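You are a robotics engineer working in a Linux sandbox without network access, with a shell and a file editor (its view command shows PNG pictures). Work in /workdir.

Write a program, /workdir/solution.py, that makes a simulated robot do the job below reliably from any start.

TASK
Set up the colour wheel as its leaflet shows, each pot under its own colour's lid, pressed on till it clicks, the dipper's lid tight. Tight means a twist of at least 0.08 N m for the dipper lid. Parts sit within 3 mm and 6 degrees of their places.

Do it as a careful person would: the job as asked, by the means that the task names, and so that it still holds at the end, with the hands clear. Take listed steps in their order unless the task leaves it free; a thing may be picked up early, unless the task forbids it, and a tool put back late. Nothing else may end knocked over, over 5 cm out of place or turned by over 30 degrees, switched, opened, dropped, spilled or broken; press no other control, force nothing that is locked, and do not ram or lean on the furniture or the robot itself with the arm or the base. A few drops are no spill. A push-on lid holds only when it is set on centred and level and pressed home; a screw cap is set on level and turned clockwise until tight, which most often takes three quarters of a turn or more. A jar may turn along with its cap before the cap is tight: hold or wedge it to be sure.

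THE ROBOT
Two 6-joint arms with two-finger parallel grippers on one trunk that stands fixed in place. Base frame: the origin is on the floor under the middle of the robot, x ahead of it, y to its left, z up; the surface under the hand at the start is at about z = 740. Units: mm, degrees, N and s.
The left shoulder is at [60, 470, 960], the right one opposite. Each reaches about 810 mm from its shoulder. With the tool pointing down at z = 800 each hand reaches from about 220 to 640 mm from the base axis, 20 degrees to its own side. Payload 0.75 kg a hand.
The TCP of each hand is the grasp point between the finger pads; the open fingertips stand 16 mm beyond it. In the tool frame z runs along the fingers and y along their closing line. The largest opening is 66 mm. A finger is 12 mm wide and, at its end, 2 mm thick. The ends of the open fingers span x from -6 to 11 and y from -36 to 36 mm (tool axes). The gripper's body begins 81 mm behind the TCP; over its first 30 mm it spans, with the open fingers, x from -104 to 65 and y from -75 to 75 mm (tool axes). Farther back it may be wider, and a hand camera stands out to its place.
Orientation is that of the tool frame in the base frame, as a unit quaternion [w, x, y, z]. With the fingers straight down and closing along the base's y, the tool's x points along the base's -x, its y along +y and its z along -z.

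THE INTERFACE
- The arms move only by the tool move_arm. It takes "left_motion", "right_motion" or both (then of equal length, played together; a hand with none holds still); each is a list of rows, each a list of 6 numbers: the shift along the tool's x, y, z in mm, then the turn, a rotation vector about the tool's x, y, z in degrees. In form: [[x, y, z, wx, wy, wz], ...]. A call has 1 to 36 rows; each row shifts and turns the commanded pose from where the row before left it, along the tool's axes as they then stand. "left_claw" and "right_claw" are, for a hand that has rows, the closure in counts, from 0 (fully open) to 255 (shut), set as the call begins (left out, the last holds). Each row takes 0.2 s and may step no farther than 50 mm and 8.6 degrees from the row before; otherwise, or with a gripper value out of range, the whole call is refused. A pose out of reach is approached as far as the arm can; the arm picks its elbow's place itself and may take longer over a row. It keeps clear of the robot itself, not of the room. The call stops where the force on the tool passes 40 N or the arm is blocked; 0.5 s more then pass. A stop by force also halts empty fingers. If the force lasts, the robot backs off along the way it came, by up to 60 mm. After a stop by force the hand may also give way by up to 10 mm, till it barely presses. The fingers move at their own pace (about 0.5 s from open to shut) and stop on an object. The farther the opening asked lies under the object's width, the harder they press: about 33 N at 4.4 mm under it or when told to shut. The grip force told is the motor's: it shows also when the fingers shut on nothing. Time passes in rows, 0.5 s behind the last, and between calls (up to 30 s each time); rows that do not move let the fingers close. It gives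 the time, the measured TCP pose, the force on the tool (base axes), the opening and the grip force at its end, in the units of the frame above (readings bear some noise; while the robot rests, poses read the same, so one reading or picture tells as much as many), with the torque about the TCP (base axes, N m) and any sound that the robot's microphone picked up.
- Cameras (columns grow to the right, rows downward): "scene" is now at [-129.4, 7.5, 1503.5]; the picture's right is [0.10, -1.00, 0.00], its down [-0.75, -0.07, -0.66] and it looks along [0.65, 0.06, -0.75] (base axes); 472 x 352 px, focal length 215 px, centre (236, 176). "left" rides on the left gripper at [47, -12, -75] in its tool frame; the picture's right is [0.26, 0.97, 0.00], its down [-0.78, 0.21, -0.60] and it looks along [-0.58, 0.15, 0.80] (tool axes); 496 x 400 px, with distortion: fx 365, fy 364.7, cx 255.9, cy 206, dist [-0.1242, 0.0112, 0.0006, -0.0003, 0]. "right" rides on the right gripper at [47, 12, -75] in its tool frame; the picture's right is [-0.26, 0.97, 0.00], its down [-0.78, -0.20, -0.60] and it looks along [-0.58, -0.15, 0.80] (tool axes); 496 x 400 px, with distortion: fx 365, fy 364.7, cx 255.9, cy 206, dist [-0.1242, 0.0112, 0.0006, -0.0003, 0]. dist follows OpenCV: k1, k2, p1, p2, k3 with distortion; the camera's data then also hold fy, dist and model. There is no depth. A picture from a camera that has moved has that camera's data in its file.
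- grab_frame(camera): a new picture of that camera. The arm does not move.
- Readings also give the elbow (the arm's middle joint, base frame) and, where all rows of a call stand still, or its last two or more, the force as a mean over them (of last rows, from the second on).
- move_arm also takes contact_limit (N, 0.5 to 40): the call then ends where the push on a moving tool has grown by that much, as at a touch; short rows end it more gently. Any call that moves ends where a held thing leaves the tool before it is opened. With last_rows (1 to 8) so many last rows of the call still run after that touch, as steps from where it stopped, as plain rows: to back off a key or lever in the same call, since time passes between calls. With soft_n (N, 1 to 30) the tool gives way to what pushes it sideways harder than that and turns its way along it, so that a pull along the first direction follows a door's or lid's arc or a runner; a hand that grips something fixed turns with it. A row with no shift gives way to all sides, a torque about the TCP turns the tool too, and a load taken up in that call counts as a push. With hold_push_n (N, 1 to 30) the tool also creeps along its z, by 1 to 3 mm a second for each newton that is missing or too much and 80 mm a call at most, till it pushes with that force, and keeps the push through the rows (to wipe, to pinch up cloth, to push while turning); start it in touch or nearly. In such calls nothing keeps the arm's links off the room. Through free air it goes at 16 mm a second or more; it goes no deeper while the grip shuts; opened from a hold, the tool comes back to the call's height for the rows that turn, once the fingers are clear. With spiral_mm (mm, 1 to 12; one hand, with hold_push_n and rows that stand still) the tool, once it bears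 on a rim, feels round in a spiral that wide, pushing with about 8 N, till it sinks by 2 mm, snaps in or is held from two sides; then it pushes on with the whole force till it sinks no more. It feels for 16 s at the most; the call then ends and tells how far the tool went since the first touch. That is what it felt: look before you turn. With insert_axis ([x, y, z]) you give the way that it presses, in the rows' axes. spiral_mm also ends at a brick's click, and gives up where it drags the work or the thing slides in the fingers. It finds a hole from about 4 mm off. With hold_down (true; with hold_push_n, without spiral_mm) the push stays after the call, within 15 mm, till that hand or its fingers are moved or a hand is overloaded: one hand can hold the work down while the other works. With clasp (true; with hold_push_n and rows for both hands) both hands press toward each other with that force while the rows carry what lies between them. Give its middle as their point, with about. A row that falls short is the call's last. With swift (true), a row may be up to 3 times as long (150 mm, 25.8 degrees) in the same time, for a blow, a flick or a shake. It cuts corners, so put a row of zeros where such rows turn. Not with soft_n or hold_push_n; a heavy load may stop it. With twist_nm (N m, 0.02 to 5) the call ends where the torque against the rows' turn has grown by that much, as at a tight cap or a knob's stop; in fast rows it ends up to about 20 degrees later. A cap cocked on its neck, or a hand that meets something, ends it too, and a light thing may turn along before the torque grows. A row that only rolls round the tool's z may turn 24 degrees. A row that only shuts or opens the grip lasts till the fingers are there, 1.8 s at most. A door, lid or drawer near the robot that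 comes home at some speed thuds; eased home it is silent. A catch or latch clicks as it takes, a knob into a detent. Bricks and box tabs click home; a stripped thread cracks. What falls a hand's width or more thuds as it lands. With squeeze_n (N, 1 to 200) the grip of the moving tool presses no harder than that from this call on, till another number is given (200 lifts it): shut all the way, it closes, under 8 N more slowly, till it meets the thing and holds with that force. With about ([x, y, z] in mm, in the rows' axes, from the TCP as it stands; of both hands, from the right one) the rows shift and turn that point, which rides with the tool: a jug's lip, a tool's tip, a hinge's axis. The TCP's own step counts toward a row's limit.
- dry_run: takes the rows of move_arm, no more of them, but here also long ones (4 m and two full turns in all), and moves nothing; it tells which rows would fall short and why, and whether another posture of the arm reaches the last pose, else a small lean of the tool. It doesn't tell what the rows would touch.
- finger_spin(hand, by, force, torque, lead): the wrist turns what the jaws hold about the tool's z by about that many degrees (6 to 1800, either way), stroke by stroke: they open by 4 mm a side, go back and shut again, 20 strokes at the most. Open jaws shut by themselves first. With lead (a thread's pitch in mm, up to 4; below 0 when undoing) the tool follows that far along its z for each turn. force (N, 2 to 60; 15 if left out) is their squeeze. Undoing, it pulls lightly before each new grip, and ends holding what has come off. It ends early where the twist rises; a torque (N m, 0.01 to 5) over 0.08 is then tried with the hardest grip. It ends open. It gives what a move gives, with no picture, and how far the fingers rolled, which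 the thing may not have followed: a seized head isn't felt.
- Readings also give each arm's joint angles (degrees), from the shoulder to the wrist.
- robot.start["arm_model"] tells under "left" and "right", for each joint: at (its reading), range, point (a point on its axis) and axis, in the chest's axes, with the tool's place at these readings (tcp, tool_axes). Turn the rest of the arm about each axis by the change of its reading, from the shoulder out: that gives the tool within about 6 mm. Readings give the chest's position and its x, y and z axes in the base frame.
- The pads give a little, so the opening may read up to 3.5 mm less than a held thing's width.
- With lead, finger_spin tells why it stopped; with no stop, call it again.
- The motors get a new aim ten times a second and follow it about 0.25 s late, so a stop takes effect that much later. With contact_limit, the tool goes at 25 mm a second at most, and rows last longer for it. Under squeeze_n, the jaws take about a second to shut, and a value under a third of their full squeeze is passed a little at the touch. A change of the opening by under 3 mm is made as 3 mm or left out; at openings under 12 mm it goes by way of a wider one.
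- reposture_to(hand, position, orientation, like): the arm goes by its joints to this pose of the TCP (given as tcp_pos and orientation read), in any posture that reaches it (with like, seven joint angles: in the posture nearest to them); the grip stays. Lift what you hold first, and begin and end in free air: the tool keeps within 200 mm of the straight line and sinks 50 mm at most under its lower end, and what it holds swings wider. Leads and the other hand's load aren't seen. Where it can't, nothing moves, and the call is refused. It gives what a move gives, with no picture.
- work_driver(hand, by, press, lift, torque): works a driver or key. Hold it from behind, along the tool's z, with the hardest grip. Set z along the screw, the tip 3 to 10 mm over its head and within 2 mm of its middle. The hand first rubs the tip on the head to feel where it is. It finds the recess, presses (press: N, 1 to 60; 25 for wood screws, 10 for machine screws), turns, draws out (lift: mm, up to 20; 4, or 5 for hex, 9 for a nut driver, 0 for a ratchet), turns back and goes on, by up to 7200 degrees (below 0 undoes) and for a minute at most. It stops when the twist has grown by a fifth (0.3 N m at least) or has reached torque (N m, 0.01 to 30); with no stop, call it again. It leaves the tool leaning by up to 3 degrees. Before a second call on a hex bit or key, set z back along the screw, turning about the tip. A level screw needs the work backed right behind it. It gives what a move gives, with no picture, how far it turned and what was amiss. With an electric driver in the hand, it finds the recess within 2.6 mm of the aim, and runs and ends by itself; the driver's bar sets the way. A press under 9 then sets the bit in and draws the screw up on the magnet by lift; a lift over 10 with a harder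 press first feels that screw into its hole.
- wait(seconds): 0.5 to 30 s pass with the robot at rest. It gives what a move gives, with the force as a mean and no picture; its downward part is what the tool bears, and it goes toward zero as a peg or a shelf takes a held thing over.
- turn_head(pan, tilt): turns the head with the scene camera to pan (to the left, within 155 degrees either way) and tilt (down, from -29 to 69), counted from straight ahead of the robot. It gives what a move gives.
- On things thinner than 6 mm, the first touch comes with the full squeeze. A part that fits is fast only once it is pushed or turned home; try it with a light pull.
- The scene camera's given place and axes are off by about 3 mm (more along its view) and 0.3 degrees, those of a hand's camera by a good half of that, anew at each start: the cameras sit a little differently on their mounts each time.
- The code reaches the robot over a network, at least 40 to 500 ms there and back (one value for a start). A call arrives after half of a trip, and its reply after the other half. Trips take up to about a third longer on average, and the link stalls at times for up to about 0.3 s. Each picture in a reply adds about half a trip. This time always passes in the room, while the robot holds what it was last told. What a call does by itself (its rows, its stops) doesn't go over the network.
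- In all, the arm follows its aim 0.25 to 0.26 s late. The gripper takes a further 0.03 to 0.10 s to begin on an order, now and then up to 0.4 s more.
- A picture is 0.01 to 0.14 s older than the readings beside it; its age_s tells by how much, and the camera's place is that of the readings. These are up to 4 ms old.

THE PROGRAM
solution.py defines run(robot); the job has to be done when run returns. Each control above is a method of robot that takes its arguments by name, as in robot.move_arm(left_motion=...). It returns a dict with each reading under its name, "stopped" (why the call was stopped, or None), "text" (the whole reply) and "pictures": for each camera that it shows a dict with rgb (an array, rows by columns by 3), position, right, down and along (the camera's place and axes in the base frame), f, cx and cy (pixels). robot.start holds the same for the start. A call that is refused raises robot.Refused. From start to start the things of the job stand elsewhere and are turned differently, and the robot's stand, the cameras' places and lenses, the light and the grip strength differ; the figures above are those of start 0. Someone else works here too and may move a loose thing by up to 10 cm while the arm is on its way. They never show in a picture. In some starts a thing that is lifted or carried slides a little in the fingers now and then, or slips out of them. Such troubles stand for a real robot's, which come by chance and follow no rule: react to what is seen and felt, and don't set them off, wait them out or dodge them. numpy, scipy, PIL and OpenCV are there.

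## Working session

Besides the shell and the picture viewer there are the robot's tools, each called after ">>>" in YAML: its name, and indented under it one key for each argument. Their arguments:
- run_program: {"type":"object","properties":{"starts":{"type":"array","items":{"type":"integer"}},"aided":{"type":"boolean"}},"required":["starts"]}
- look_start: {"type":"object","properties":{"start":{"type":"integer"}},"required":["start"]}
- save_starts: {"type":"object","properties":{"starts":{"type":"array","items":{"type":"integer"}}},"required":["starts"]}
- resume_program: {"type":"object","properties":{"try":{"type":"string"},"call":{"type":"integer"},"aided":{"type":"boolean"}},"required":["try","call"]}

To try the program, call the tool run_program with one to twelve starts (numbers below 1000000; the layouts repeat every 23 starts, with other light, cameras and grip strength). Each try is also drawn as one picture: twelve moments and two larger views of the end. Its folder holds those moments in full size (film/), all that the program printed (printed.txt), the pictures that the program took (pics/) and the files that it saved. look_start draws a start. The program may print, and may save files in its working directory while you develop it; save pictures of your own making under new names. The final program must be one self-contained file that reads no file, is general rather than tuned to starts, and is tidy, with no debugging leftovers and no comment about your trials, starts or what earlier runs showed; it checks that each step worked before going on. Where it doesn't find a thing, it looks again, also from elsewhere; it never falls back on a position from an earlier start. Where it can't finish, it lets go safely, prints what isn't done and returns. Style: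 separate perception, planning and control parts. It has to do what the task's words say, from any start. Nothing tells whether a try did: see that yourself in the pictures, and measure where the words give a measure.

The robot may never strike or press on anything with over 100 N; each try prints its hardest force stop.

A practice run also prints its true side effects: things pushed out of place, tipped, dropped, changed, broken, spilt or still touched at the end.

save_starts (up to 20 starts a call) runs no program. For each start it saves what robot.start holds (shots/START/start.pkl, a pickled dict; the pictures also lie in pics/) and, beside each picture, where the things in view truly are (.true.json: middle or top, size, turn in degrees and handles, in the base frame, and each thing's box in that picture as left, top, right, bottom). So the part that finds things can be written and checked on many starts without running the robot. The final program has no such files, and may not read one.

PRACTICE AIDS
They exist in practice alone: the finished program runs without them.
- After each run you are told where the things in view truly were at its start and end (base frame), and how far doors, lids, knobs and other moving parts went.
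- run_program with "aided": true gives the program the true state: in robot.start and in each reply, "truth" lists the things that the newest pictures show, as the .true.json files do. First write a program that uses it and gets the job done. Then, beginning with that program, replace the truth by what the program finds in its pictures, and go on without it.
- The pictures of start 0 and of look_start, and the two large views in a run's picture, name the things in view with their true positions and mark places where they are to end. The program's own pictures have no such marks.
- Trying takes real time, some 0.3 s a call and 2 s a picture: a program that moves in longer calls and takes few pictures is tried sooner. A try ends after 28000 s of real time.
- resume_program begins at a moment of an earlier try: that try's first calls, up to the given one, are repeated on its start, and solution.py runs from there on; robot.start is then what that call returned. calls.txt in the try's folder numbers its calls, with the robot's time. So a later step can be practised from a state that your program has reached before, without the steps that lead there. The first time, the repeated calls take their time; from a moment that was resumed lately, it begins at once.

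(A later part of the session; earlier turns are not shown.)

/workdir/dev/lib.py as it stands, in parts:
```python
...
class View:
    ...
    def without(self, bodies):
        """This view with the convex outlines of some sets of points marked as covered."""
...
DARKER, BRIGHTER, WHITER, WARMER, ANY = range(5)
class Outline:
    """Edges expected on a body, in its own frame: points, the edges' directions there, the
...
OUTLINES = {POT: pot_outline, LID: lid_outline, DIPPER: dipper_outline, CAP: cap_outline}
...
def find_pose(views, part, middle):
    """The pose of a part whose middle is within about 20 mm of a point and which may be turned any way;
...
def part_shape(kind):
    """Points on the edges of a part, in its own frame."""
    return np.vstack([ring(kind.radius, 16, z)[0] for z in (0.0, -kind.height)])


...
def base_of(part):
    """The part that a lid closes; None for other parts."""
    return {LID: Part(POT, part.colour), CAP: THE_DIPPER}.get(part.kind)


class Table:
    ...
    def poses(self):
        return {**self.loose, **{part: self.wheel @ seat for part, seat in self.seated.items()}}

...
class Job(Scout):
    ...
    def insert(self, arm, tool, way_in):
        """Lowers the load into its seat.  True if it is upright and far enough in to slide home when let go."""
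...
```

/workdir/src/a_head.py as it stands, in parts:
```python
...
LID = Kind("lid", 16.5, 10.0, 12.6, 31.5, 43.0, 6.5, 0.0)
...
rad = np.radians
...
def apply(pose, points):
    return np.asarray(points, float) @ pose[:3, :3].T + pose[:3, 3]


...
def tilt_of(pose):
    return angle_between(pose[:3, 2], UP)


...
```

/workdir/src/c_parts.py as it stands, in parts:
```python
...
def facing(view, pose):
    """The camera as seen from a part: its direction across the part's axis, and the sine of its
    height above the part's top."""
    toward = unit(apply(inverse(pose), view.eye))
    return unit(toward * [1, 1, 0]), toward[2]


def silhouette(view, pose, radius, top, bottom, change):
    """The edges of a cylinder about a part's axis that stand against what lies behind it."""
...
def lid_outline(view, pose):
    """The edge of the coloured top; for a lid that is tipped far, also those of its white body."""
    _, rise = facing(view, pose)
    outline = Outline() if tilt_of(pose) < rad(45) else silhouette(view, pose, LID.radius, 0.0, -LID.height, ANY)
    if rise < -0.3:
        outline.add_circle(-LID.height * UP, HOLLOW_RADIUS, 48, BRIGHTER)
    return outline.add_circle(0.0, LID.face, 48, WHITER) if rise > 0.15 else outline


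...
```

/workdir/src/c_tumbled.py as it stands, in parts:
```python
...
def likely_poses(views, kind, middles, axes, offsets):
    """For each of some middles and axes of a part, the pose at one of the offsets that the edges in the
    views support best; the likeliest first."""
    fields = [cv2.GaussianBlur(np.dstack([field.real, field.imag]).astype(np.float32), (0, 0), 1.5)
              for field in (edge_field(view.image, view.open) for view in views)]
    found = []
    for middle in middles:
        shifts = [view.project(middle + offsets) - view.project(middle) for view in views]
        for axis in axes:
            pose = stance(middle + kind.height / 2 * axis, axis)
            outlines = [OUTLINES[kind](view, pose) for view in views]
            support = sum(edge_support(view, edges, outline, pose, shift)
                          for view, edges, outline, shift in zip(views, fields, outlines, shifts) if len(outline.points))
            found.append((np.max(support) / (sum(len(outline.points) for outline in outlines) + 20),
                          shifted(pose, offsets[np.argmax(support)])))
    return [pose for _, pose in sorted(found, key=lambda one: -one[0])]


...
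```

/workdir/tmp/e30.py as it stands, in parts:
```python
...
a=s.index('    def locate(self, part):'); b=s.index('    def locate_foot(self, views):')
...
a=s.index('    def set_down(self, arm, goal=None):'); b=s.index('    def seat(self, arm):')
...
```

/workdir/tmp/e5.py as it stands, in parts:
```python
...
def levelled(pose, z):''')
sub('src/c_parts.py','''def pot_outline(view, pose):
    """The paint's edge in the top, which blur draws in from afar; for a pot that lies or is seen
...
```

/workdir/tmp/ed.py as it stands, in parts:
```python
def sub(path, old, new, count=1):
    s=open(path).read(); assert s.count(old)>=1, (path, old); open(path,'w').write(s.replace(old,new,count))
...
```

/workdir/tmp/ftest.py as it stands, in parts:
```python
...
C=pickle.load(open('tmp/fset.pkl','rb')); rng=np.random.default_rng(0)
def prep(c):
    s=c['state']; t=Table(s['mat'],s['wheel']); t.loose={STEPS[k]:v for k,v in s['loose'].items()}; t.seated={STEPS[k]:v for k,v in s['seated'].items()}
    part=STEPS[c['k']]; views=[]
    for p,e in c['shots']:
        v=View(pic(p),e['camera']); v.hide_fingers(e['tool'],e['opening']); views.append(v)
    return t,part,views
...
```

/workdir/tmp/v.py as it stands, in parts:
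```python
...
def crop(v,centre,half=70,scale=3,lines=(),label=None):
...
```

```bash
cd /workdir && cat src/g_work.py dev/hook.py dev/x_drop.py dev/build.sh
```

```text
# ======================================================================================
# The job: setting up the wheel
# ======================================================================================

ATTEMPTS = 12
LAID_DOUBT, SEATED_DOUBT = doubt_of(3, 3, 4, 0.01), doubt_of(3, 0.5, 1.5, 0.01)
RESTING_DROPS = (0.5, 3.0)
MOST_TURN = rad(36)
# A load that meets the far edge of its seat jams there, while the near edge leads it in; so it is aimed
# a little short, and feels its way back first.  Steps are away from the shoulder, sideways and up.
SEATING_AIM = np.array([-0.9, 0.0, 0.0])
FEELING_STEPS = np.array([[-1.5, 0, 0], [-1, 1.5, 0], [-1, -1.5, 0], [-2.5, 0, 0], [0.8, 1.5, 0], [0.8, -1.5, 0]])
PRESS_FORCES = (10.0, 17.0, 24.0, 30.0)
SCREW_PUSH, SCREW_SQUEEZE, SCREW_TWIST = 5.0, 22.0, 0.2


class Job(Scout):
    """Carries the parts to the wheel in the leaflet's order and fastens them."""

    def __init__(self, robot):
        super().__init__(robot)
        self.done = []

    def perform(self):
        self.find_table()
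        self.calibrate_both()
        self.survey()
        self.fetch_wheel()
        for part in STEPS * 3:
            if shut_in(self.arms, self.table, part):
                self.carry(part, direct=False)
        for part in STEPS:
            self.install(part)

    def install(self, part):
        for _ in range(ATTEMPTS):
            self.fetch_wheel()
            arm = self.carry(part)
            if arm and self.inspect(arm, part) and self.fasten(arm, part):
                self.done.append(part)
                return
        raise Stuck(f"the {part} would not go into its place")

    def fetch_wheel(self):
        """Draws the wheel nearer if some of its wells are out of reach, after clearing its way."""
        for _ in range(6):
            if seats_in_reach(self.arms, self.table.wheel, rad(36)) or not (drag := plan_drag(self.arms, self.table)):
                return
            if drag.blockers:
                self.carry(drag.blockers[0], direct=False)
            else:
                self.drag_wheel(drag.arm, drag.tool, drag.shift)
                self.find_wheel(drag.arm)

    def drag_wheel(self, arm, tool, shift):
        """Sets the shut fingers into a well and draws the wheel along, making up for what the arm lags."""
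        table, wheel = self.table, self.table.wheel
        if not (self.travel(arm, backed(tool, STANDOFF), 0.0) and self.update_wheel(arm, arm.view(), wheel)):
            return
        tool = table.wheel @ inverse(wheel) @ tool
        arm.move(shifted(tool, 25 * UP), shifted(tool, 12 * UP), speed=60.0)
        arm.settle(shifted(tool, 12 * UP), TIP, level=2.0)
        lag = np.zeros(3)
        for goal in (shifted(tool, share * shift) for share in (0.0, 0.5, 0.8, 1.0, 1.0)):
            if not arm.move(shifted(goal, lag), speed=25.0, learn=False):
                break
            lag = np.clip(lag + 0.8 * (goal[:3, 3] - arm.pose[:3, 3]) * [1, 1, 0], -30, 30)
        table.wheel = shifted(table.wheel, (arm.pose[:3, 3] - tool[:3, 3]) * [1, 1, 0] - WELL_SLACK * unit(shift))
        arm.move(shifted(arm.pose, -5 * unit(shift)), shifted(arm.pose, 30 * UP - 8 * unit(shift)), speed=40.0)

    def carry(self, part, direct=True):
        """Makes one move with a loose part.  Gives the arm if that has left it in its seat."""
        table = self.table
        if not self.locate(part):
            return None
        move = plan_move(self.arms, table, part, direct)
        if move.arm is None:
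            if direct:
                self.make_room(part)
            return None
        try:
            if self.pick(move.arm, part, move.grasp):
                if move.goal is None and self.seat(move.arm):
                    return move.arm
                self.set_down(move.arm, move.goal)
        except Slipped:
            table.loose[part] = levelled(move.arm.pose @ move.arm.held, MAT_Z + part.kind.height)
            move.arm.load = None
            self.dropped.add(part)
        return None

    def make_room(self, part):
        other = blocker_of(self.arms, self.table, part)
        if other is None:
            raise Stuck(f"no hand can take the {part} to its place")
        self.carry(other, direct=False)

    def pick(self, arm, part, grasp):
        """Takes hold of a loose part.  False if it is not where it was, or not in the grip."""
        table, kind = self.table, part.kind
        if not self.travel(arm, backed(table.loose[part] @ grasp, STANDOFF), kind.opening):
            return False
        pose = recognise(arm.view(), part, table.loose[part])
        if pose is None:
            self.missed.add(part)
            return False
        self.missed.discard(part)
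        table.loose[part], tool = pose, pose @ grasp
        if not arm.move(backed(tool, 15), tool, speed=60.0):
            return False
        arm.settle(tool, TIP, level=1.2, tries=3)
        arm.grip(0.0)
        if abs(arm.opening - kind.width) > 3:
            self.let_go(arm, kind)
            return False
        self.dropped.discard(part)
        arm.heard = ""
        arm.load, arm.held = part, inverse(arm.pose) @ table.loose.pop(part)
        arm.held[1, 3] = 0.0
        return True

    def let_go(self, arm, kind):
        arm.load = None
        arm.relax()
        arm.grip(kind.opening)
        arm.move(backed(arm.pose, STANDOFF), speed=70.0)

    def hover(self, arm, tool):
        """Brings the load above its place of release and sees how it sits in the fingers.  Gives the view."""
        for _ in range(3):
            if self.travel(arm, hovering(tool)):
                break
        return self.view_load(arm)

    def view_load(self, arm):
        view = arm.view()
        if (seen := recognise_held(view, arm.load, arm.pose, arm.pose @ arm.held)) is not None:
            arm.held = inverse(arm.pose) @ seen
        return view

    def lower(self, arm, tool, entry=None):
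        """Lowers the load straight down.  If it enters something `entry` mm above the end, the aim is
        set right just before and just after that.  Gives how far short of the end it stays."""
        foot = apply(arm.held, -arm.load.kind.height * UP)
        above = shifted(tool, ((entry or 4.0) + 2.5) * UP)
        arm.move(shifted(tool, (HOVER - 5) * UP), above, speed=60.0)
        arm.settle(above, foot, level=0.9 if entry else 2.0)
        if entry:
            inside = shifted(tool, (entry - 1.5) * UP)
            arm.move(inside, speed=20.0, learn=False)
            arm.settle(inside, foot, level=0.6, height=2.5, tries=3, learn=False)
        arm.move(tool, speed=20.0, learn=False)
        return arm.pose[2, 3] - tool[2, 3]

    def set_down(self, arm, goal=None):
        """Stands the load on the given spot or on another free one; failing that, lays it down as it is."""
        table, part = self.table, arm.load
        for spot in [goal] * (goal is not None) + table.free_spots(part):
            if (tool := plan_release(arm, table, spot, RESTING_DROPS)) is None:
                continue
            self.hover(arm, tool)
            if (tool := plan_release(arm, table, spot, RESTING_DROPS, MOST_TURN)) is not None:
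                self.lower(arm, tool)
                break
        else:
            if (tool := plan_riddance(arm, table)) is None or not self.travel(arm, tool):
                raise Stuck(f"there is no place to put the {part} down")
            spot = levelled(arm.pose @ arm.held, MAT_Z + part.kind.height)
        table.loose[part] = frame(spot[:3, :3], np.r_[(arm.pose @ arm.held)[:2, 3], spot[2, 3]])
        self.let_go(arm, part.kind)

    def seat(self, arm):
        """Lays the load into its seat and lets go of it.  False if it is still in the hand."""
        table, part, base = self.table, arm.load, base_of(arm.load)
        depth = part.kind.height - {LID: LID_LAID, CAP: CAP_LAID}[part.kind] if base else WELL_DEPTH
        drops = (-1.0,) if base else (1.0, 3.5, MOST_DROP)
        wheel_sure = False
        for _ in range(4):
            if (tool := plan_release(arm, table, table.seat(part), drops)) is None:
                break
            if not self.check_seat(arm, self.hover(arm, tool)) and not wheel_sure:
                self.find_wheel(arm)
                wheel_sure = True
                continue
            seat, wheel_sure = table.seat(part), False
            if (tool := plan_release(arm, table, seat, drops, MOST_TURN)) is None:
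                continue
            if self.insert(arm, tool, depth - ((tool @ arm.held)[2, 3] - seat[2, 3])):
                table.seated[part] = inverse(table.wheel) @ seat
                self.let_go(arm, part.kind)
                return True
        return False

    def insert(self, arm, tool, way_in):
        """Lowers the load into its seat.  True if it is upright and far enough in to slide home when let go."""
        kind, height = arm.load.kind, (tool @ arm.held)[2, 3]
        if kind is CAP:
            self.lower(arm, tool, way_in)
            self.wiggle(arm, tool, np.vstack([ring(2.0, 6)[0], ring(2.0, 6)[0][:1]]))
            return True
        tool = shifted(tool, arm.bearing() @ SEATING_AIM)
        caught = 0.6 * way_in if kind is LID else way_in - 1.2
        if self.lower(arm, tool, way_in) < (caught if kind is DIPPER else 0.6 * way_in):
            return True
        self.wiggle(arm, tool, FEELING_STEPS @ arm.bearing().T)
        self.view_load(arm)
        pose = arm.pose @ arm.held
        return pose[2, 3] - height < caught and tilt_of(pose) < rad(4.5)

    def check_seat(self, arm, view):
        """Brings the wheel, and the part that a lid is to close, up to date from a close view."""
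        table, base = self.table, base_of(arm.load)
        found = self.update_wheel(arm, view, table.wheel, (12, 6, 3, 2))
        view = view.without([apply(arm.pose, points) for points in arm.load_shape()])
        if base and (seen := recognise(view, base, table.wheel @ table.seated[base], SEATED_DOUBT)) is not None:
            table.seated[base] = inverse(table.wheel) @ seen
            return True
        return found

    def wiggle(self, arm, tool, steps):
        """Feels for the way in, bearing down lightly, with a load that has landed on an edge."""
        start = arm.pose[2, 3]
        lightly = shifted(tool, max(0.0, start - 5.5 - tool[2, 3]) * UP)
        for step in steps:
            arm.follow([arm.chain.solve(shifted(lightly, step))], learn=False)
            if arm.pose[2, 3] < start - 2.5:
                break
        arm.move(tool, speed=20.0, learn=False)

    def inspect(self, arm, part):
        """Whether a part that has just been let go sits well in its seat; if not, it counts as loose.
        Where the first look leaves a doubt, as it does with the shiny dipper, the wheel and the part
        are sought afresh."""
        table, view, post = self.table, arm.view(), arm.pose
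        self.update_wheel(arm, view, table.wheel)
        seat = table.seat(part)
        pose = recognise(view, part, seat, LAID_DOUBT)
        if pose is not None and sits(pose, seat) and part is not THE_DIPPER:
            pose = fit_part(view, part.kind, frame(seat[:3, :3], np.r_[pose[:2, 3], seat[2, 3]]), 2.0, SEATED_DOUBT).pose
        else:
            self.find_wheel(arm)
            self.unseat(part, table.seat(part) if pose is None else pose)
            if not (self.locate(part) and sits(table.loose[part], table.seat(part)) and self.travel(arm, post)):
                return False
            pose = levelled(table.loose.pop(part), seat[2, 3])
        table.seated[part] = inverse(table.wheel) @ pose
        return True

    def unseat(self, part, pose):
        del self.table.seated[part]
        self.table.loose[part] = pose

    def fasten(self, arm, part):
        fast = self.press(arm, part) if part.kind is LID else self.screw() if part.kind is CAP else True
        if not fast:
            self.unseat(part, self.table.wheel @ self.table.seated[part])
        return fast

    def press(self, arm, part):
        """Presses on a lid's middle with the shut fingers' lower corner till it snaps."""
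        top, rotation = (self.table.wheel @ self.table.seated[part])[:3, 3], arm.pose[:3, :3]
        corner = TIP + np.clip(-25 * rotation[2, 0], -5, 5) * np.array([1.0, 0.0, 0.0])
        tool = frame(rotation, top - rotation @ corner)
        if "snap" not in arm.heard:
            arm.grip(0.0)
            arm.move(shifted(tool, 12 * UP), shifted(tool, 3 * UP), speed=50.0)
            arm.settle(shifted(tool, 3 * UP), corner)
            arm.move(shifted(tool, -2 * UP), speed=15.0, learn=False)
            angles = arm.angles
            for force in PRESS_FORCES:
                if not arm.send([arm.pushing(angles, corner, force - less) for less in (4, 2, 0)]) or "snap" in arm.heard:
                    break
            arm.move(shifted(arm.pose, 12 * UP), backed(tool, STANDOFF - 8), speed=60.0, learn=False)
        return "snap" in arm.heard

    def screw(self):
        """Turns the dipper's lid clockwise, stroke by stroke, till it resists and sits low and level."""
        table = self.table
        for _ in range(5):
            cap = table.wheel @ table.seated[THE_CAP]
            arm, tools = plan_strokes(self.arms, table, cap)
            if arm is None or not self.travel(arm, backed(tools[0], STANDOFF)):
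                return False
            arm.move(backed(tools[0], 15), speed=60.0)
            tight = any(self.stroke(arm, [shifted(tool, -0.7 * count * UP) for tool in tools]) for count in range(3))
            arm.move(backed(arm.pose, STANDOFF), speed=70.0)
            view = arm.view()
            self.update_wheel(arm, view, table.wheel)
            cap = recognise(view, THE_CAP, cap, doubt_of(2, 3, 3, 0.01))
            if cap is None or tilt_of(cap) > rad(5):
                return False
            table.seated[THE_CAP] = inverse(table.wheel) @ cap
            if tight and table.seated[THE_CAP][2, 3] < DIPPER.height - WELL_DEPTH + CAP_HOME + 1.8:
                return True
        return False

    def stroke(self, arm, tools):
        """Goes back round the lid with open jaws, grips it and turns it.  True if it resists."""
        nearest = int(np.argmin([np.linalg.norm(step_between(arm.pose, tool)[3:]) for tool in tools]))
        arm.move(*tools[nearest::-3], tools[0], speed=150.0)
        arm.settle(tools[0], TIP, level=1.2, height=1.0, tries=3)
        arm.grip(0.0, SCREW_SQUEEZE)
        path = [arm.chain.solve(tool) for tool in tools]
        commands = [arm.pushing(angles, TIP, SCREW_PUSH, np.sign(angles - before) * [1, 0, 0, 1, 0, 1])
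                    for before, angles in zip(path, path[1:])]
        arm.send(commands, twist_nm=SCREW_TWIST)
        tight = "torque grew" in str(arm.reply["stopped"]) and abs(arm.opening - CAP.width) < 3
        arm.relax()
        arm.grip(FULL_OPENING)
        return tight

    def finish(self):
        """Puts down whatever a hand still holds, and takes the hands out of the way."""
        for arm in self.arms:
            if arm.load:
                with suppress(Stuck, Slipped):
                    self.set_down(arm)
                arm.load = None
            self.park(arm)


def run(robot):
    job = Job(robot)
    try:
        job.perform()
    except (Stuck, robot.Refused) as trouble:
        print(f"Stopped: {trouble}.")
        print("Not done:", ", ".join(str(part) for part in STEPS if part not in job.done))
    job.finish()


import sys, time, pickle, functools, traceback
sys.path.insert(0, '/workdir/dev')
from rec import Rec
np.set_printoptions(precision=1, suppress=True, linewidth=200)
TAG = ['']
ROBOT = [None]
TRACE = open('trace.txt', 'w', buffering=1)
DEPTH = [0]
def log(*a): print('%4d' % ROBOT[0].n, ' ' * DEPTH[0], *a, file=TRACE)
_view = Arm.view
def _logged_view(self, picture=None):
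    v = _view(self, picture)
    self.robot.note(TAG[0] or sys._getframe(1).f_code.co_name, hand=self.hand, camera=v.pose, tool=self.pose, opening=self.opening)
    return v
Arm.view = _logged_view

def part_named(name):
    if name == 'water dipper': return THE_DIPPER
    if name == 'dipper lid': return THE_CAP
    w = name.split()
    if name.endswith('paint pot'): return Part(POT, w[0])
    if name.endswith('pot lid'): return Part(LID, w[0])

def true_pose(e):
    p = part_named(e['name']); t = rad(e['tilt']); ax = np.array([-np.sin(t), 0, np.cos(t)])
    c = np.array(e['centre'], float)
    if t < 0.05: return frame(turn_z(rad(e['yaw'])), [c[0], c[1], e['foot_top_z'][0] + p.kind.height])
    return stance(c + ax * p.kind.height / 2, ax)

def show(x):
    if isinstance(x, Arm): return x.hand[0].upper()
    if isinstance(x, Part): return str(x)
    if isinstance(x, Kind): return x.name
    if isinstance(x, Move): return 'Move(%.1f %s lean %s goal %s)' % (x.cost, show(x.arm), x.arm and round(np.degrees(np.arccos(-x.grasp[2, 2])) * np.sign(x.grasp[2, 0] * -1)), show(x.goal))
    if isinstance(x, np.ndarray) and x.shape == (4, 4): return '%s<%.1f@%.0f' % (x[:3, 3], np.degrees(tilt_of(x)), np.degrees(heading(x[:3, 2])))
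    if isinstance(x, (float, np.floating)): return '%.2f' % x
    if isinstance(x, tuple): return '(' + ' '.join(show(y) for y in x) + ')'
    if isinstance(x, (View, Table, list, Scout)): return ''
    return str(x)

def truth_of(part):
    return [(e['centre'], e['tilt'], e['yaw']) for e in ROBOT[0].truth or [] if part_named(e['name']) == part]

def traced(f, enter=True):
    @functools.wraps(f)
    def g(*a, **k):
        head = f.__name__ + ' ' + ' '.join(filter(None, (show(x) for x in a)))
        if enter: log('>', head); DEPTH[0] += 1
        try: r = f(*a, **k)
        finally: DEPTH[0] -= enter
        log('<', f.__name__ if enter else head, '=', show(r), *(truth_of(a[1]) if f.__name__ in ('recognise', 'triangulate') else ()))
        return r
    return g

for name in ('install', 'carry', 'make_room', 'seat', 'set_down', 'screw', 'press', 'survey', 'calibrate_both', 'drag_wheel', 'review', 'turn_over'):
    if hasattr(Job, name): setattr(Job, name, traced(getattr(Job, name)))
for name in ('pick', 'hover', 'lower', 'inspect', 'stroke', 'find_wheel', 'locate', 'locate_foot', 'locate_closely', 'locate_lying_dipper', 'insert', 'check_seat', 'let_go'):
    if hasattr(Job, name): setattr(Job, name, traced(getattr(Job, name), False))
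recognise, orient_dipper, triangulate = traced(recognise, False), traced(orient_dipper, False), traced(triangulate, False)
Arm.settle = traced(Arm.settle, False)
_held = recognise_held
def recognise_held(view, part, tool, guess):
    r = _held(view, part, tool, guess); log('< recognise', part, show(guess), '=', show(r), *truth_of(part)); return r
_wiggle = Job.wiggle
def _logged_wiggle(self, arm, tool, steps):
    _wiggle(self, arm, tool, steps); log('< wiggled = %.2f' % (arm.pose[2, 3] - tool[2, 3]))
Job.wiggle = _logged_wiggle
_plan_move = plan_move
def plan_move(arms, table, part, direct=True):
    m = _plan_move(arms, table, part, direct); log('plan', str(part), show(table.loose[part]), show(m)); return m
_take = Arm._take
def _logged_take(self, reply):
    _take(self, reply)
    if reply.get('stopped') or reply.get('heard'): log('!!', self.hand, reply.get('stopped'), reply.get('heard'), self.pose[:3, 3], reply[self.hand + '_force'], reply[self.hand + '_moment'], self.opening)
Arm._take = _logged_take
_slip = Slipped.__init__
def _logged_slip(self, *a):
    _slip(self, *a); log('SLIP')
Slipped.__init__ = _logged_slip
_update = Scout.update_wheel
def _logged_update(self, *a, **k):
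    old = self.table.wheel; ok = _update(self, *a, **k)
    log('wheel', ok, step_between(old, self.table.wheel)[:3], '%.1f' % np.degrees(step_between(old, self.table.wheel)[5])); return ok
Scout.update_wheel = _logged_update

def snapshot(job):
    state = {k: v for k, v in job.__dict__.items() if k not in ('robot', 'arms', 'out', 'table')}
    arms = [{k: (v.__dict__ if isinstance(v, Chain) else v) for k, v in a.__dict__.items() if k not in ('robot', 'reply', 'load')} for a in job.arms]
    t = job.table
    return dict(arms=arms, out=[a.hand for a in job.out], done=[STEPS.index(p) for p in job.done], mat=t.mat, wheel=t.wheel,
                loose={STEPS.index(p): v for p, v in t.loose.items()}, seated={STEPS.index(p): v for p, v in t.seated.items()})
_carry = Job.carry
def _saved_carry(self, part, *a, **k):
    self.robot.note('state', part=STEPS.index(part), state=snapshot(self)); return _carry(self, part, *a, **k)
Job.carry = _saved_carry

_run = run
def run(robot):
    ROBOT[0] = robot = Rec(robot)
    t0 = time.process_time()
    try: _run(robot)
    except Exception: log(traceback.format_exc()); print(traceback.format_exc()[-600:])
    print('calls', robot.n, 'cpu %.0f' % (time.process_time() - t0))

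import random
DROP = [None]
_send = Arm.send
def _dropping_send(self, commands, rest=0, opening=None, **options):
    if self.load and DROP[0] is not None and len(commands) > 3:
        if DROP[0] >= len(commands): DROP[0] -= len(commands)
        else:
            k = DROP[0]; DROP[0] = None
            load, self.load = self.load, None
            if k: _send(self, commands[:k])
            at = self.pose[:3, 3]
            _send(self, commands[k:k + 3], opening=load.kind.opening + 6)
            log('note DROP', str(load), at, *truth_of(load))
            self.load = load
            raise Slipped()
    return _send(self, commands, rest, opening, **options)
Arm.send = _dropping_send
_install = Job.install
def _trying_install(self, part):
    DROP[0] = random.randrange(6, 26) if random.random() < 0.7 else None
    if base_of(part) and base_of(part) not in self.done: return
    try: _install(self, part)
    except Stuck as e:
        print('stuck', part, e); log('note STUCK', e, *truth_of(part))
        if part is THE_DIPPER: raise
Job.install = _trying_install
#!/bin/bash
# build.sh [experiment.py ...]: joins the parts into dev/lib.py, and makes solution.py from it
cd /workdir; cat src/*.py > dev/lib.py
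cp dev/lib.py solution.py
for f in "$@"; do cat dev/$f >> solution.py; done
python3 -m py_compile solution.py
```

```bash
cd /workdir && cat tmp/fset.py tmp/ftest.py tmp/r2.py tmp/ed.py tmp/v.py dev/resume.py
```

```text
from v import *
import re,glob,pickle
cases=[]
for f in sorted(glob.glob('runs/03[234]*/trace.txt')+glob.glob('runs/02[59]*/trace.txt')):
    run=f[5:-10]; txt=open(f).read()
    if 'triangulate' not in txt: continue
    L=load('runs/'+run); S=[e for e in L if e['call']=='note' and e['tag']=='state']; seen=[]
    R=[(p,e) for p,e in zip(L,L[1:]) if e['call']=='note' and e['tag']=='look_round' and p['call']=='grab_frame']
    for l in txt.split('\n'):
        m=re.match(r'\s*(\d+)\s+< triangulate (.*?) \[(.*?)\]<([\d.]+)@(-?\d+) = (?:\[(.*?)\]<([\d.]+))?',l)
        if not m: continue
        n=int(m[1]); k=[i for i,p in enumerate(STEPS) if str(p)==m[2]][0]; part=STEPS[k]
        P=[(p,e) for p,e in R if n-14<e['n']<=n][-3:]
        T=[t for p,e in P for t in p['reply'].get('truth') or [] if part_named(t['name'])==part]
        if T: c,tilt=np.array(T[0]['centre'],float),T[0]['tilt']
        elif m[6]: c,tilt=np.array(m[6].split(),float)-part.kind.height/2*UP,-1
        else: continue
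        if any(k==k2 and np.linalg.norm(c-c2)<4 for k2,c2 in seen): continue
        ok=0
        for p,e in P:
            v=View(pic(p),e['camera']); v.hide_fingers(e['tool'],e['opening']); ok+=v.shows(c[None])[0]
        if ok<2: continue
        seen.append((k,c))
        cases.append(dict(run=run,n=n,k=k,c=c,tilt=tilt,shots=P,state=[e for e in S if e['n']<=n][-1]['state']))
    del L,R
pickle.dump(cases,open('tmp/fset.pkl','wb')); print(len(cases))
from v import *
import pickle,time
C=pickle.load(open('tmp/fset.pkl','rb')); rng=np.random.default_rng(0)
def prep(c):
    s=c['state']; t=Table(s['mat'],s['wheel']); t.loose={STEPS[k]:v for k,v in s['loose'].items()}; t.seated={STEPS[k]:v for k,v in s['seated'].items()}
    part=STEPS[c['k']]; views=[]
    for p,e in c['shots']:
        v=View(pic(p),e['camera']); v.hide_fingers(e['tool'],e['opening']); views.append(v)
    return t,part,views
if __name__=='__main__':
  for i,c in enumerate(C):
    if len(sys.argv)>1 and i%2!=int(sys.argv[1]): continue
    t,part,views=prep(c); t0=time.time()
    views=[v.without([apply(p,part_shape(o.kind)) for o,p in t.poses().items() if o not in (part,base_of(part))]) for v in views]
    f=find_pose(views,part,c['c']+rng.uniform(-10,10,3))
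    e=np.linalg.norm(middle_of(part.kind,f.pose)-c['c']); tl=np.degrees(tilt_of(f.pose)); bad=e>7 or (c['tilt']>=0 and abs(tl-c['tilt'])>7)
    print(i,c['run'][1:3]+c['run'][9:],c['n'],part,'T%d'%c['tilt'],'e%.0f t%.0f m%d s%.2f'%(e,tl,f.matched,f.share),'c%.2f'%colour_share(views,part,f.pose) if part.colour else np.round([hollowness(v,f.pose) for v in views],2) if part is THE_CAP else '','%.0fs'%(time.time()-t0),'BAD'*int(bad))
import re,sys,glob,numpy as np
sys.path.insert(0,'dev'); from rec import load
rows=[]
for f in sorted(sum([glob.glob('runs/%s*/trace.txt'%a) for a in sys.argv[1:]],[])):
    L=load(f[:-10]); S=[e for e in L if e['call']=='note' and e['tag']=='state']
    lines=open(f).read().split('\n')
    for i,l in enumerate(lines):
        m=re.match(r'\s*(\d+)\s+note DROP (.*?) \[(.*?)\](.*)',l)
        if not m: continue
        n=int(m[1]); p=np.array(m[3].split(),float); w=[e for e in S if e['n']<=n][-1]['state']['wheel'][:2,3]
        rest='\n'.join(lines[i:]).split('> install')[0]
        name=m[2].replace('pot','paint pot').replace(' lid',' pot lid').replace('dipper pot lid','dipper lid'); name='water dipper' if name=='dipper' else name
        T=[t for e in L if e.get('n',0)>n and e['call']=='grab_frame' and e['n']<n+30 for t in e['reply'].get('truth') or [] if t['name']==name][:1]
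        off=np.linalg.norm(p[:2]-w)-102
        rows.append((off,' '.join([f[14:-10],'@%d'%n,m[2].ljust(10),'off %3.0f'%off,'z %.0f'%p[2],*['went %3.0f off %3.0f tilt %3d z %d'%(np.linalg.norm(np.array(t['centre'][:2])-p[:2]),np.linalg.norm(np.array(t['centre'][:2])-w)-102,t['tilt'],t['centre'][2]) for t in T],'x%d'%rest.count('> carry'),'STUCK' if 'STUCK' in rest else ''])))
for _,r in sorted(rows): print(r)
def sub(path, old, new, count=1):
    s=open(path).read(); assert s.count(old)>=1, (path, old); open(path,'w').write(s.replace(old,new,count))
def between(path, start, end, new):
    s=open(path).read(); a=s.index(start); b=s.index(end,a) if end else len(s); open(path,'w').write(s[:a]+new+s[b:])
import sys; sys.path.insert(0,'dev'); sys.path.insert(0,'tmp')
from lib import *
from rec import load,pic
from mont import mont
np.set_printoptions(precision=2,suppress=True,linewidth=220)
def shots(run):
    L=load(run); out=[]
    for p,e in zip(L,L[1:]):
        if e['call']=='note' and 'camera' in e and p['call']=='grab_frame':
            v=View(pic(p),e['camera']); v.tag=e['tag']; v.n=e['n']; v.note=e; v.truth=p['reply'].get('truth')
            if 'tool' in e: v.hide_fingers(e['tool'],e['opening']); v.tool=e['tool']
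            out.append(v)
    return out
def crop(v,centre,half=70,scale=3,lines=(),label=None):
    c=np.round(v.project(np.array(centre,float)[None])[0]).astype(int)
    im=cv2.copyMakeBorder(v.image[...,::-1].astype(np.uint8),500,500,500,500,0)
    c=np.clip(c,-300,700)
    im=im[500+c[1]-half:500+c[1]+half,500+c[0]-half:500+c[0]+half]
    im=cv2.resize(im,None,fx=scale,fy=scale,interpolation=cv2.INTER_CUBIC)
    for pts in lines:
        for p in (v.project(pts)-c+half+0.5)*scale-0.5: cv2.circle(im,tuple(np.round(p*16).astype(int)),10,(0,0,255),-1,cv2.LINE_AA,4)
    if label: cv2.putText(im,label,(3,14),0,0.5,(0,0,255),1)
    return im
def part_named(name):
    if name=='water dipper': return THE_DIPPER
    if name=='dipper lid': return THE_CAP
    w=name.split()
    if name.endswith('paint pot'): return Part(POT,w[0])
    if name.endswith('pot lid'): return Part(LID,w[0])
def true_pose(e):
    p=part_named(e['name']); t=rad(e['tilt']); ax=np.array([-np.sin(t),0,np.cos(t)])
    c=np.array(e['centre'],float)
    if t<0.05: return frame(turn_z(rad(e['yaw'])),[c[0],c[1],e['foot_top_z'][0]+p.kind.height])
    return stance(c+ax*p.kind.height/2,ax)
def layout(s):
    import json
    T={}
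    for c in ('scene','left','right'):
        for e in json.load(open('shots/%d/pics/000_%s.true.json'%(s,c)))['things']: T[e['name']]=e
    w=T['colour wheel disc']
    t=Table(frame(np.eye(3),[550,w['centre'][1],752]),frame(turn_z(rad(w['yaw'])),[*w['centre'][:2],769]))
    for n,e in T.items():
        if part_named(n): t.loose[part_named(n)]=true_pose(e)
    return t
def data(s):
    import pickle
    D=pickle.load(open('tmp/data%d.pkl'%s,'rb')); out=[]
    for d in D['V']:
        v=View({**d['png'],'rgb':cv2.imdecode(d['png']['rgb'],1)},d['camera']); v.hide_fingers(d['tool'],d['opening'])
        v.tag,v.n,v.truth,v.tool,v.hand=d['tag'],d['n'],d['truth'],d['tool'],d['hand']; out.append(v)
    T=[e for v in out for e in v.truth if 'disc' in e['name']][0]
    return out,Table(frame(np.eye(3),[D['wheel'][0,3]+550-T['centre'][0],D['wheel'][1,3],752]),D['wheel']),D
DS=(100,101,103,105,112,113,114,92,99,109)
def truths(v):
    return {part_named(e['name']):true_pose(e) for e in v.truth if part_named(e['name'])}
def offset(V,t):
    T=[e for v in V if v.tag=='survey' for e in v.truth if 'disc' in e['name']][0]
    return np.r_[t.wheel[:2,3]-T['centre'][:2],0]
def hsv(c):
    return cv2.cvtColor(np.asarray(c,np.float32).reshape(1,-1,3),cv2.COLOR_RGB2HSV)[0]

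import sys
sys.path.insert(0, '/workdir/dev')
from rec import load, pic
def rebuild(robot, run, call):
    """The job as it was at a call of an earlier try (table as at the last snapshot before it)."""
    L = [e for e in load('/workdir/runs/' + run) if e.get('n', 0) <= call]
    st = dict(L[0]['reply']); st['pictures'] = {k: pic(L[0], k) for k in st['pictures']}
    class Proxy:
        start = st
        def __getattr__(s, name): return getattr(robot, name)
    job = Job(Proxy())
    S = [e for e in L if e['call'] == 'note' and e['tag'] == 'state'][-1]['state']
    for a, saved in zip(job.arms, S['arms']):
        for e in L:
            if e['call'] == 'move_arm' and a.hand + '_motion' in e['args']:
                for r in e['args'][a.hand + '_motion']: a.command = a.command @ frame(turn(rad(r[3:])), r[:3])
                a._take(e['reply'])
                if e['reply']['stopped']: a.command = a.read_chain.pose(a.angles)
        c = saved['chain']; a.chain = Chain(c['shoulder'], c['lengths'], c['zeros'])
        a.mount, a.bias, a.play, a.heard = saved['mount'], saved['bias'], saved['play'], ''
    job.table = Table(S['mat'], S['wheel'])
    job.table.loose = {STEPS[k]: v for k, v in S['loose'].items()}
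    job.table.seated = {STEPS[k]: v for k, v in S['seated'].items()}
    job.done = [STEPS[k] for k in S['done']]
    job.out = {a for a in job.arms if np.linalg.norm(a.pose[:3, 3] - parking(a)[:3, 3]) > 40}
    return job
```

```bash
cd /workdir && python3 - <<'E'
import sys; sys.path.insert(0,'tmp')
from ed import *
sub('src/c_parts.py','''    _, rise = facing(view, pose)
    outline = Outline() if tilt_of(pose) < rad(45) else silhouette(view, pose, LID.radius, 0.0, -LID.height, ANY)
''','''    _, rise = facing(view, pose)
    upright = tilt_of(pose) < rad(45) and rise > 0.15
    outline = Outline() if upright else silhouette(view, pose, LID.radius, 0.0, -LID.height, ANY)
''')
sub('src/c_tumbled.py','''for view, edges, outline, shift in zip(views, fields, outlines, shifts) if len(outline.points))''','''for view, edges, outline, shift in zip(views, fields, outlines, shifts))''')
E
dev/build.sh hook.py && (python3 tmp/ftest.py 0 > tmp/f0.txt 2>&1 & python3 tmp/ftest.py 1 > tmp/f1.txt 2>&1; wait); cat tmp/f0.txt tmp/f1.txt | sort -n
```

```text
0 2514 278 red pot T9 e3 t9 m133 s0.99 c0.99 4s 
1 2514 343 orange pot T9 e3 t8 m144 s1.00 c0.99 4s 
2 2516 254 pink pot T8 e9 t7 m135 s0.94 c0.80 4s BAD
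3 253 419 green pot T19 e2 t18 m109 s0.89 c0.71 5s 
4 259 667 teal lid T8 e1 t8 m98 s0.99 c0.99 7s 
5 297 380 orange pot T7 e3 t7 m144 s1.00 c0.99 6s 
6 297 428 orange pot T17 e4 t17 m144 s1.00 c0.99 4s 
7 3223 376 yellow pot T90 e7 t80 m87 s0.63 c0.92 5s BAD
8 3224 233 pink pot T0 e1 t1 m144 s1.00 c0.86 5s 
9 3224 418 green pot T90 e2 t90 m110 s0.75 c0.99 4s 
10 3224 756 pink lid T0 e2 t1 m96 s1.00 c0.99 9s 
11 3225 453 red pot T0 e5 t1 m93 s0.96 c0.99 6s 
12 3225 508 orange pot T0 e3 t0 m144 s1.00 c0.99 5s 
13 3225 735 green pot T0 e4 t1 m115 s0.99 c0.95 5s 
14 3226 1433 red lid T133 e2 t130 m244 s0.72 c0.99 11s 
15 3226 1778 orange lid T0 e2 t3 m96 s1.00 c0.99 10s 
16 3226 1828 yellow lid T33 e2 t31 m109 s0.93 c0.99 8s 
17 3228 174 dipper T0 e8 t1 m217 s0.80  7s BAD
18 3228 317 pink pot T90 e6 t93 m145 s0.84 c0.97 5s 
19 3228 614 blue pot T0 e7 t2 m84 s1.00 c0.99 5s BAD
20 3228 1005 red lid T180 e8 t176 m187 s0.89 c0.99 11s BAD
21 3228 1367 yellow lid T0 e8 t2 m96 s1.00 c0.99 9s BAD
22 3234 275 pink pot T0 e6 t0 m135 s0.94 c0.88 5s 
23 3234 1218 purple lid T37 e10 t37 m85 s0.89 c0.96 10s BAD
24 3234 1377 yellow lid T0 e10 t5 m109 s0.98 c0.99 10s BAD
25 3332 118 dipper T-1 e2 t2 m175 s0.65  8s 
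26 3332 501 green pot T-1 e5 t163 m137 s0.76 c0.89 4s 
27 3338 417 blue pot T-1 e0 t1 m144 s1.00 c0.99 5s 
28 3339 282 red pot T-1 e0 t1 m144 s1.00 c0.99 4s 
29 3339 612 purple lid T-1 e1 t7 m96 s0.67 c0.80 7s 
30 3340 149 dipper T-1 e6 t19 m213 s0.79  6s 
31 3340 232 dipper T-1 e1 t3 m213 s0.79  6s 
32 3340 426 red pot T-1 e4 t13 m131 s0.91 c0.99 4s 
33 3342 169 dipper T-1 e0 t1 m213 s0.79  5s 
34 3342 322 pink pot T-1 e4 t15 m137 s0.95 c0.87 5s 
35 3357 140 dipper T-1 e0 t0 m216 s0.80  5s 
36 3357 244 pink pot T-1 e0 t0 m144 s1.00 c0.99 5s 
37 3423 131 dipper T0 e2 t0 m207 s0.77  4s 
38 3423 201 dipper lid T-1 e0 t2 m149 s0.83 [0.93 1.   1.75] 6s 
39 3423 236 dipper lid T-1 e0 t1 m165 s0.92 [1.39 1.01 1.1 ] 6s 
40 3423 515 dipper lid T-1 e0 t178 m169 s0.94 [1.41 1.11 1.09] 7s 
41 3423 691 dipper lid T-1 e0 t179 m159 s0.88 [1.32 1.02 0.91] 7s 
42 3423 1548 blue lid T21 e2 t23 m84 s0.99 c0.98 10s 
43 3424 128 dipper T0 e3 t1 m162 s0.75  5s 
44 3424 164 dipper T0 e2 t0 m189 s0.70  4s 
45 3424 201 dipper lid T-1 e0 t1 m115 s0.64 [0.04 0.04 0.06] 6s 
46 3424 525 orange pot T16 e3 t16 m128 s0.89 c0.99 4s 
47 3424 743 purple pot T0 e2 t1 m140 s0.99 c0.78 4s 
48 3424 1066 purple lid T0 e2 t1 m121 s0.99 c0.99 8s 
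49 3424 1316 pink lid T180 e3 t9 m53 s0.67 c0.37 7s BAD
50 3425 117 dipper T0 e3 t3 m183 s0.68  5s 
51 3425 150 dipper lid T-1 e2 t170 m110 s0.61 [1.   1.01 1.36] 7s 
52 3425 189 dipper lid T-1 e0 t1 m164 s0.91 [1.35 0.93 0.95] 7s 
53 3425 390 dipper lid T-1 e1 t180 m130 s0.72 [1.21 0.93 0.83] 7s 
54 3425 874 yellow pot T55 e4 t55 m85 s0.70 c0.93 4s 
55 3425 1608 red lid T0 e4 t1 m102 s0.99 c0.99 6s 
56 3426 120 dipper T20 e1 t18 m207 s0.77  5s 
57 3426 208 dipper T0 e2 t2 m177 s0.66  6s 
58 3426 306 dipper lid T-1 e1 t8 m138 s0.73 [1.11 0.98 1.35] 6s 
59 3426 359 dipper lid T-1 e0 t1 m158 s0.88 [0.91 0.88 1.29] 6s 
60 3426 637 dipper lid T-1 e6 t45 m105 s0.58 [0.34 1.84 0.58] 5s 
61 3426 881 pink pot T50 e4 t59 m107 s0.59 c0.98 4s BAD
62 3426 2124 orange lid T180 e1 t176 m247 s0.85 c0.99 9s 
63 3428 132 dipper T0 e13 t16 m145 s0.54  5s BAD
64 3428 797 blue lid T180 e6 t176 m241 s0.92 c0.99 6s 
65 3428 1287 orange lid T0 e7 t1 m115 s0.98 c0.94 7s BAD
66 3434 140 dipper T38 e13 t42 m151 s0.56  2s BAD
```

```bash
cd /workdir && cat > tmp/fshow.py <<'E'
from ftest import *
ims=[]
for i in map(int,sys.argv[1:]):
    c=C[i]; t,part,views=prep(c)
    views=[v.without([apply(p,part_shape(o.kind)) for o,p in t.poses().items() if o not in (part,base_of(part))]) for v in views]
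    f=find_pose(views,part,c['c']+rng.uniform(-10,10,3))
    for v in views: ims.append(crop(v,c['c'],70,2,[apply(f.pose,OUTLINES[part.kind](v,f.pose).points)],'%d t%.0f s%.2f'%(i,np.degrees(tilt_of(f.pose)),f.share)))
    for _ in range(3-len(views)): ims.append(np.zeros_like(ims[-1]))
rows=[np.hstack(ims[k:k+6]) if len(ims[k:k+6])==6 else np.hstack(ims[k:k+6]+[np.zeros_like(ims[0])]*3) for k in range(0,len(ims),6)]
cv2.imwrite('tmp/a.png',np.vstack(rows))
E
python3 tmp/fshow.py 26 29 49 60 63 66 45 38
```

```text
(no output)
```

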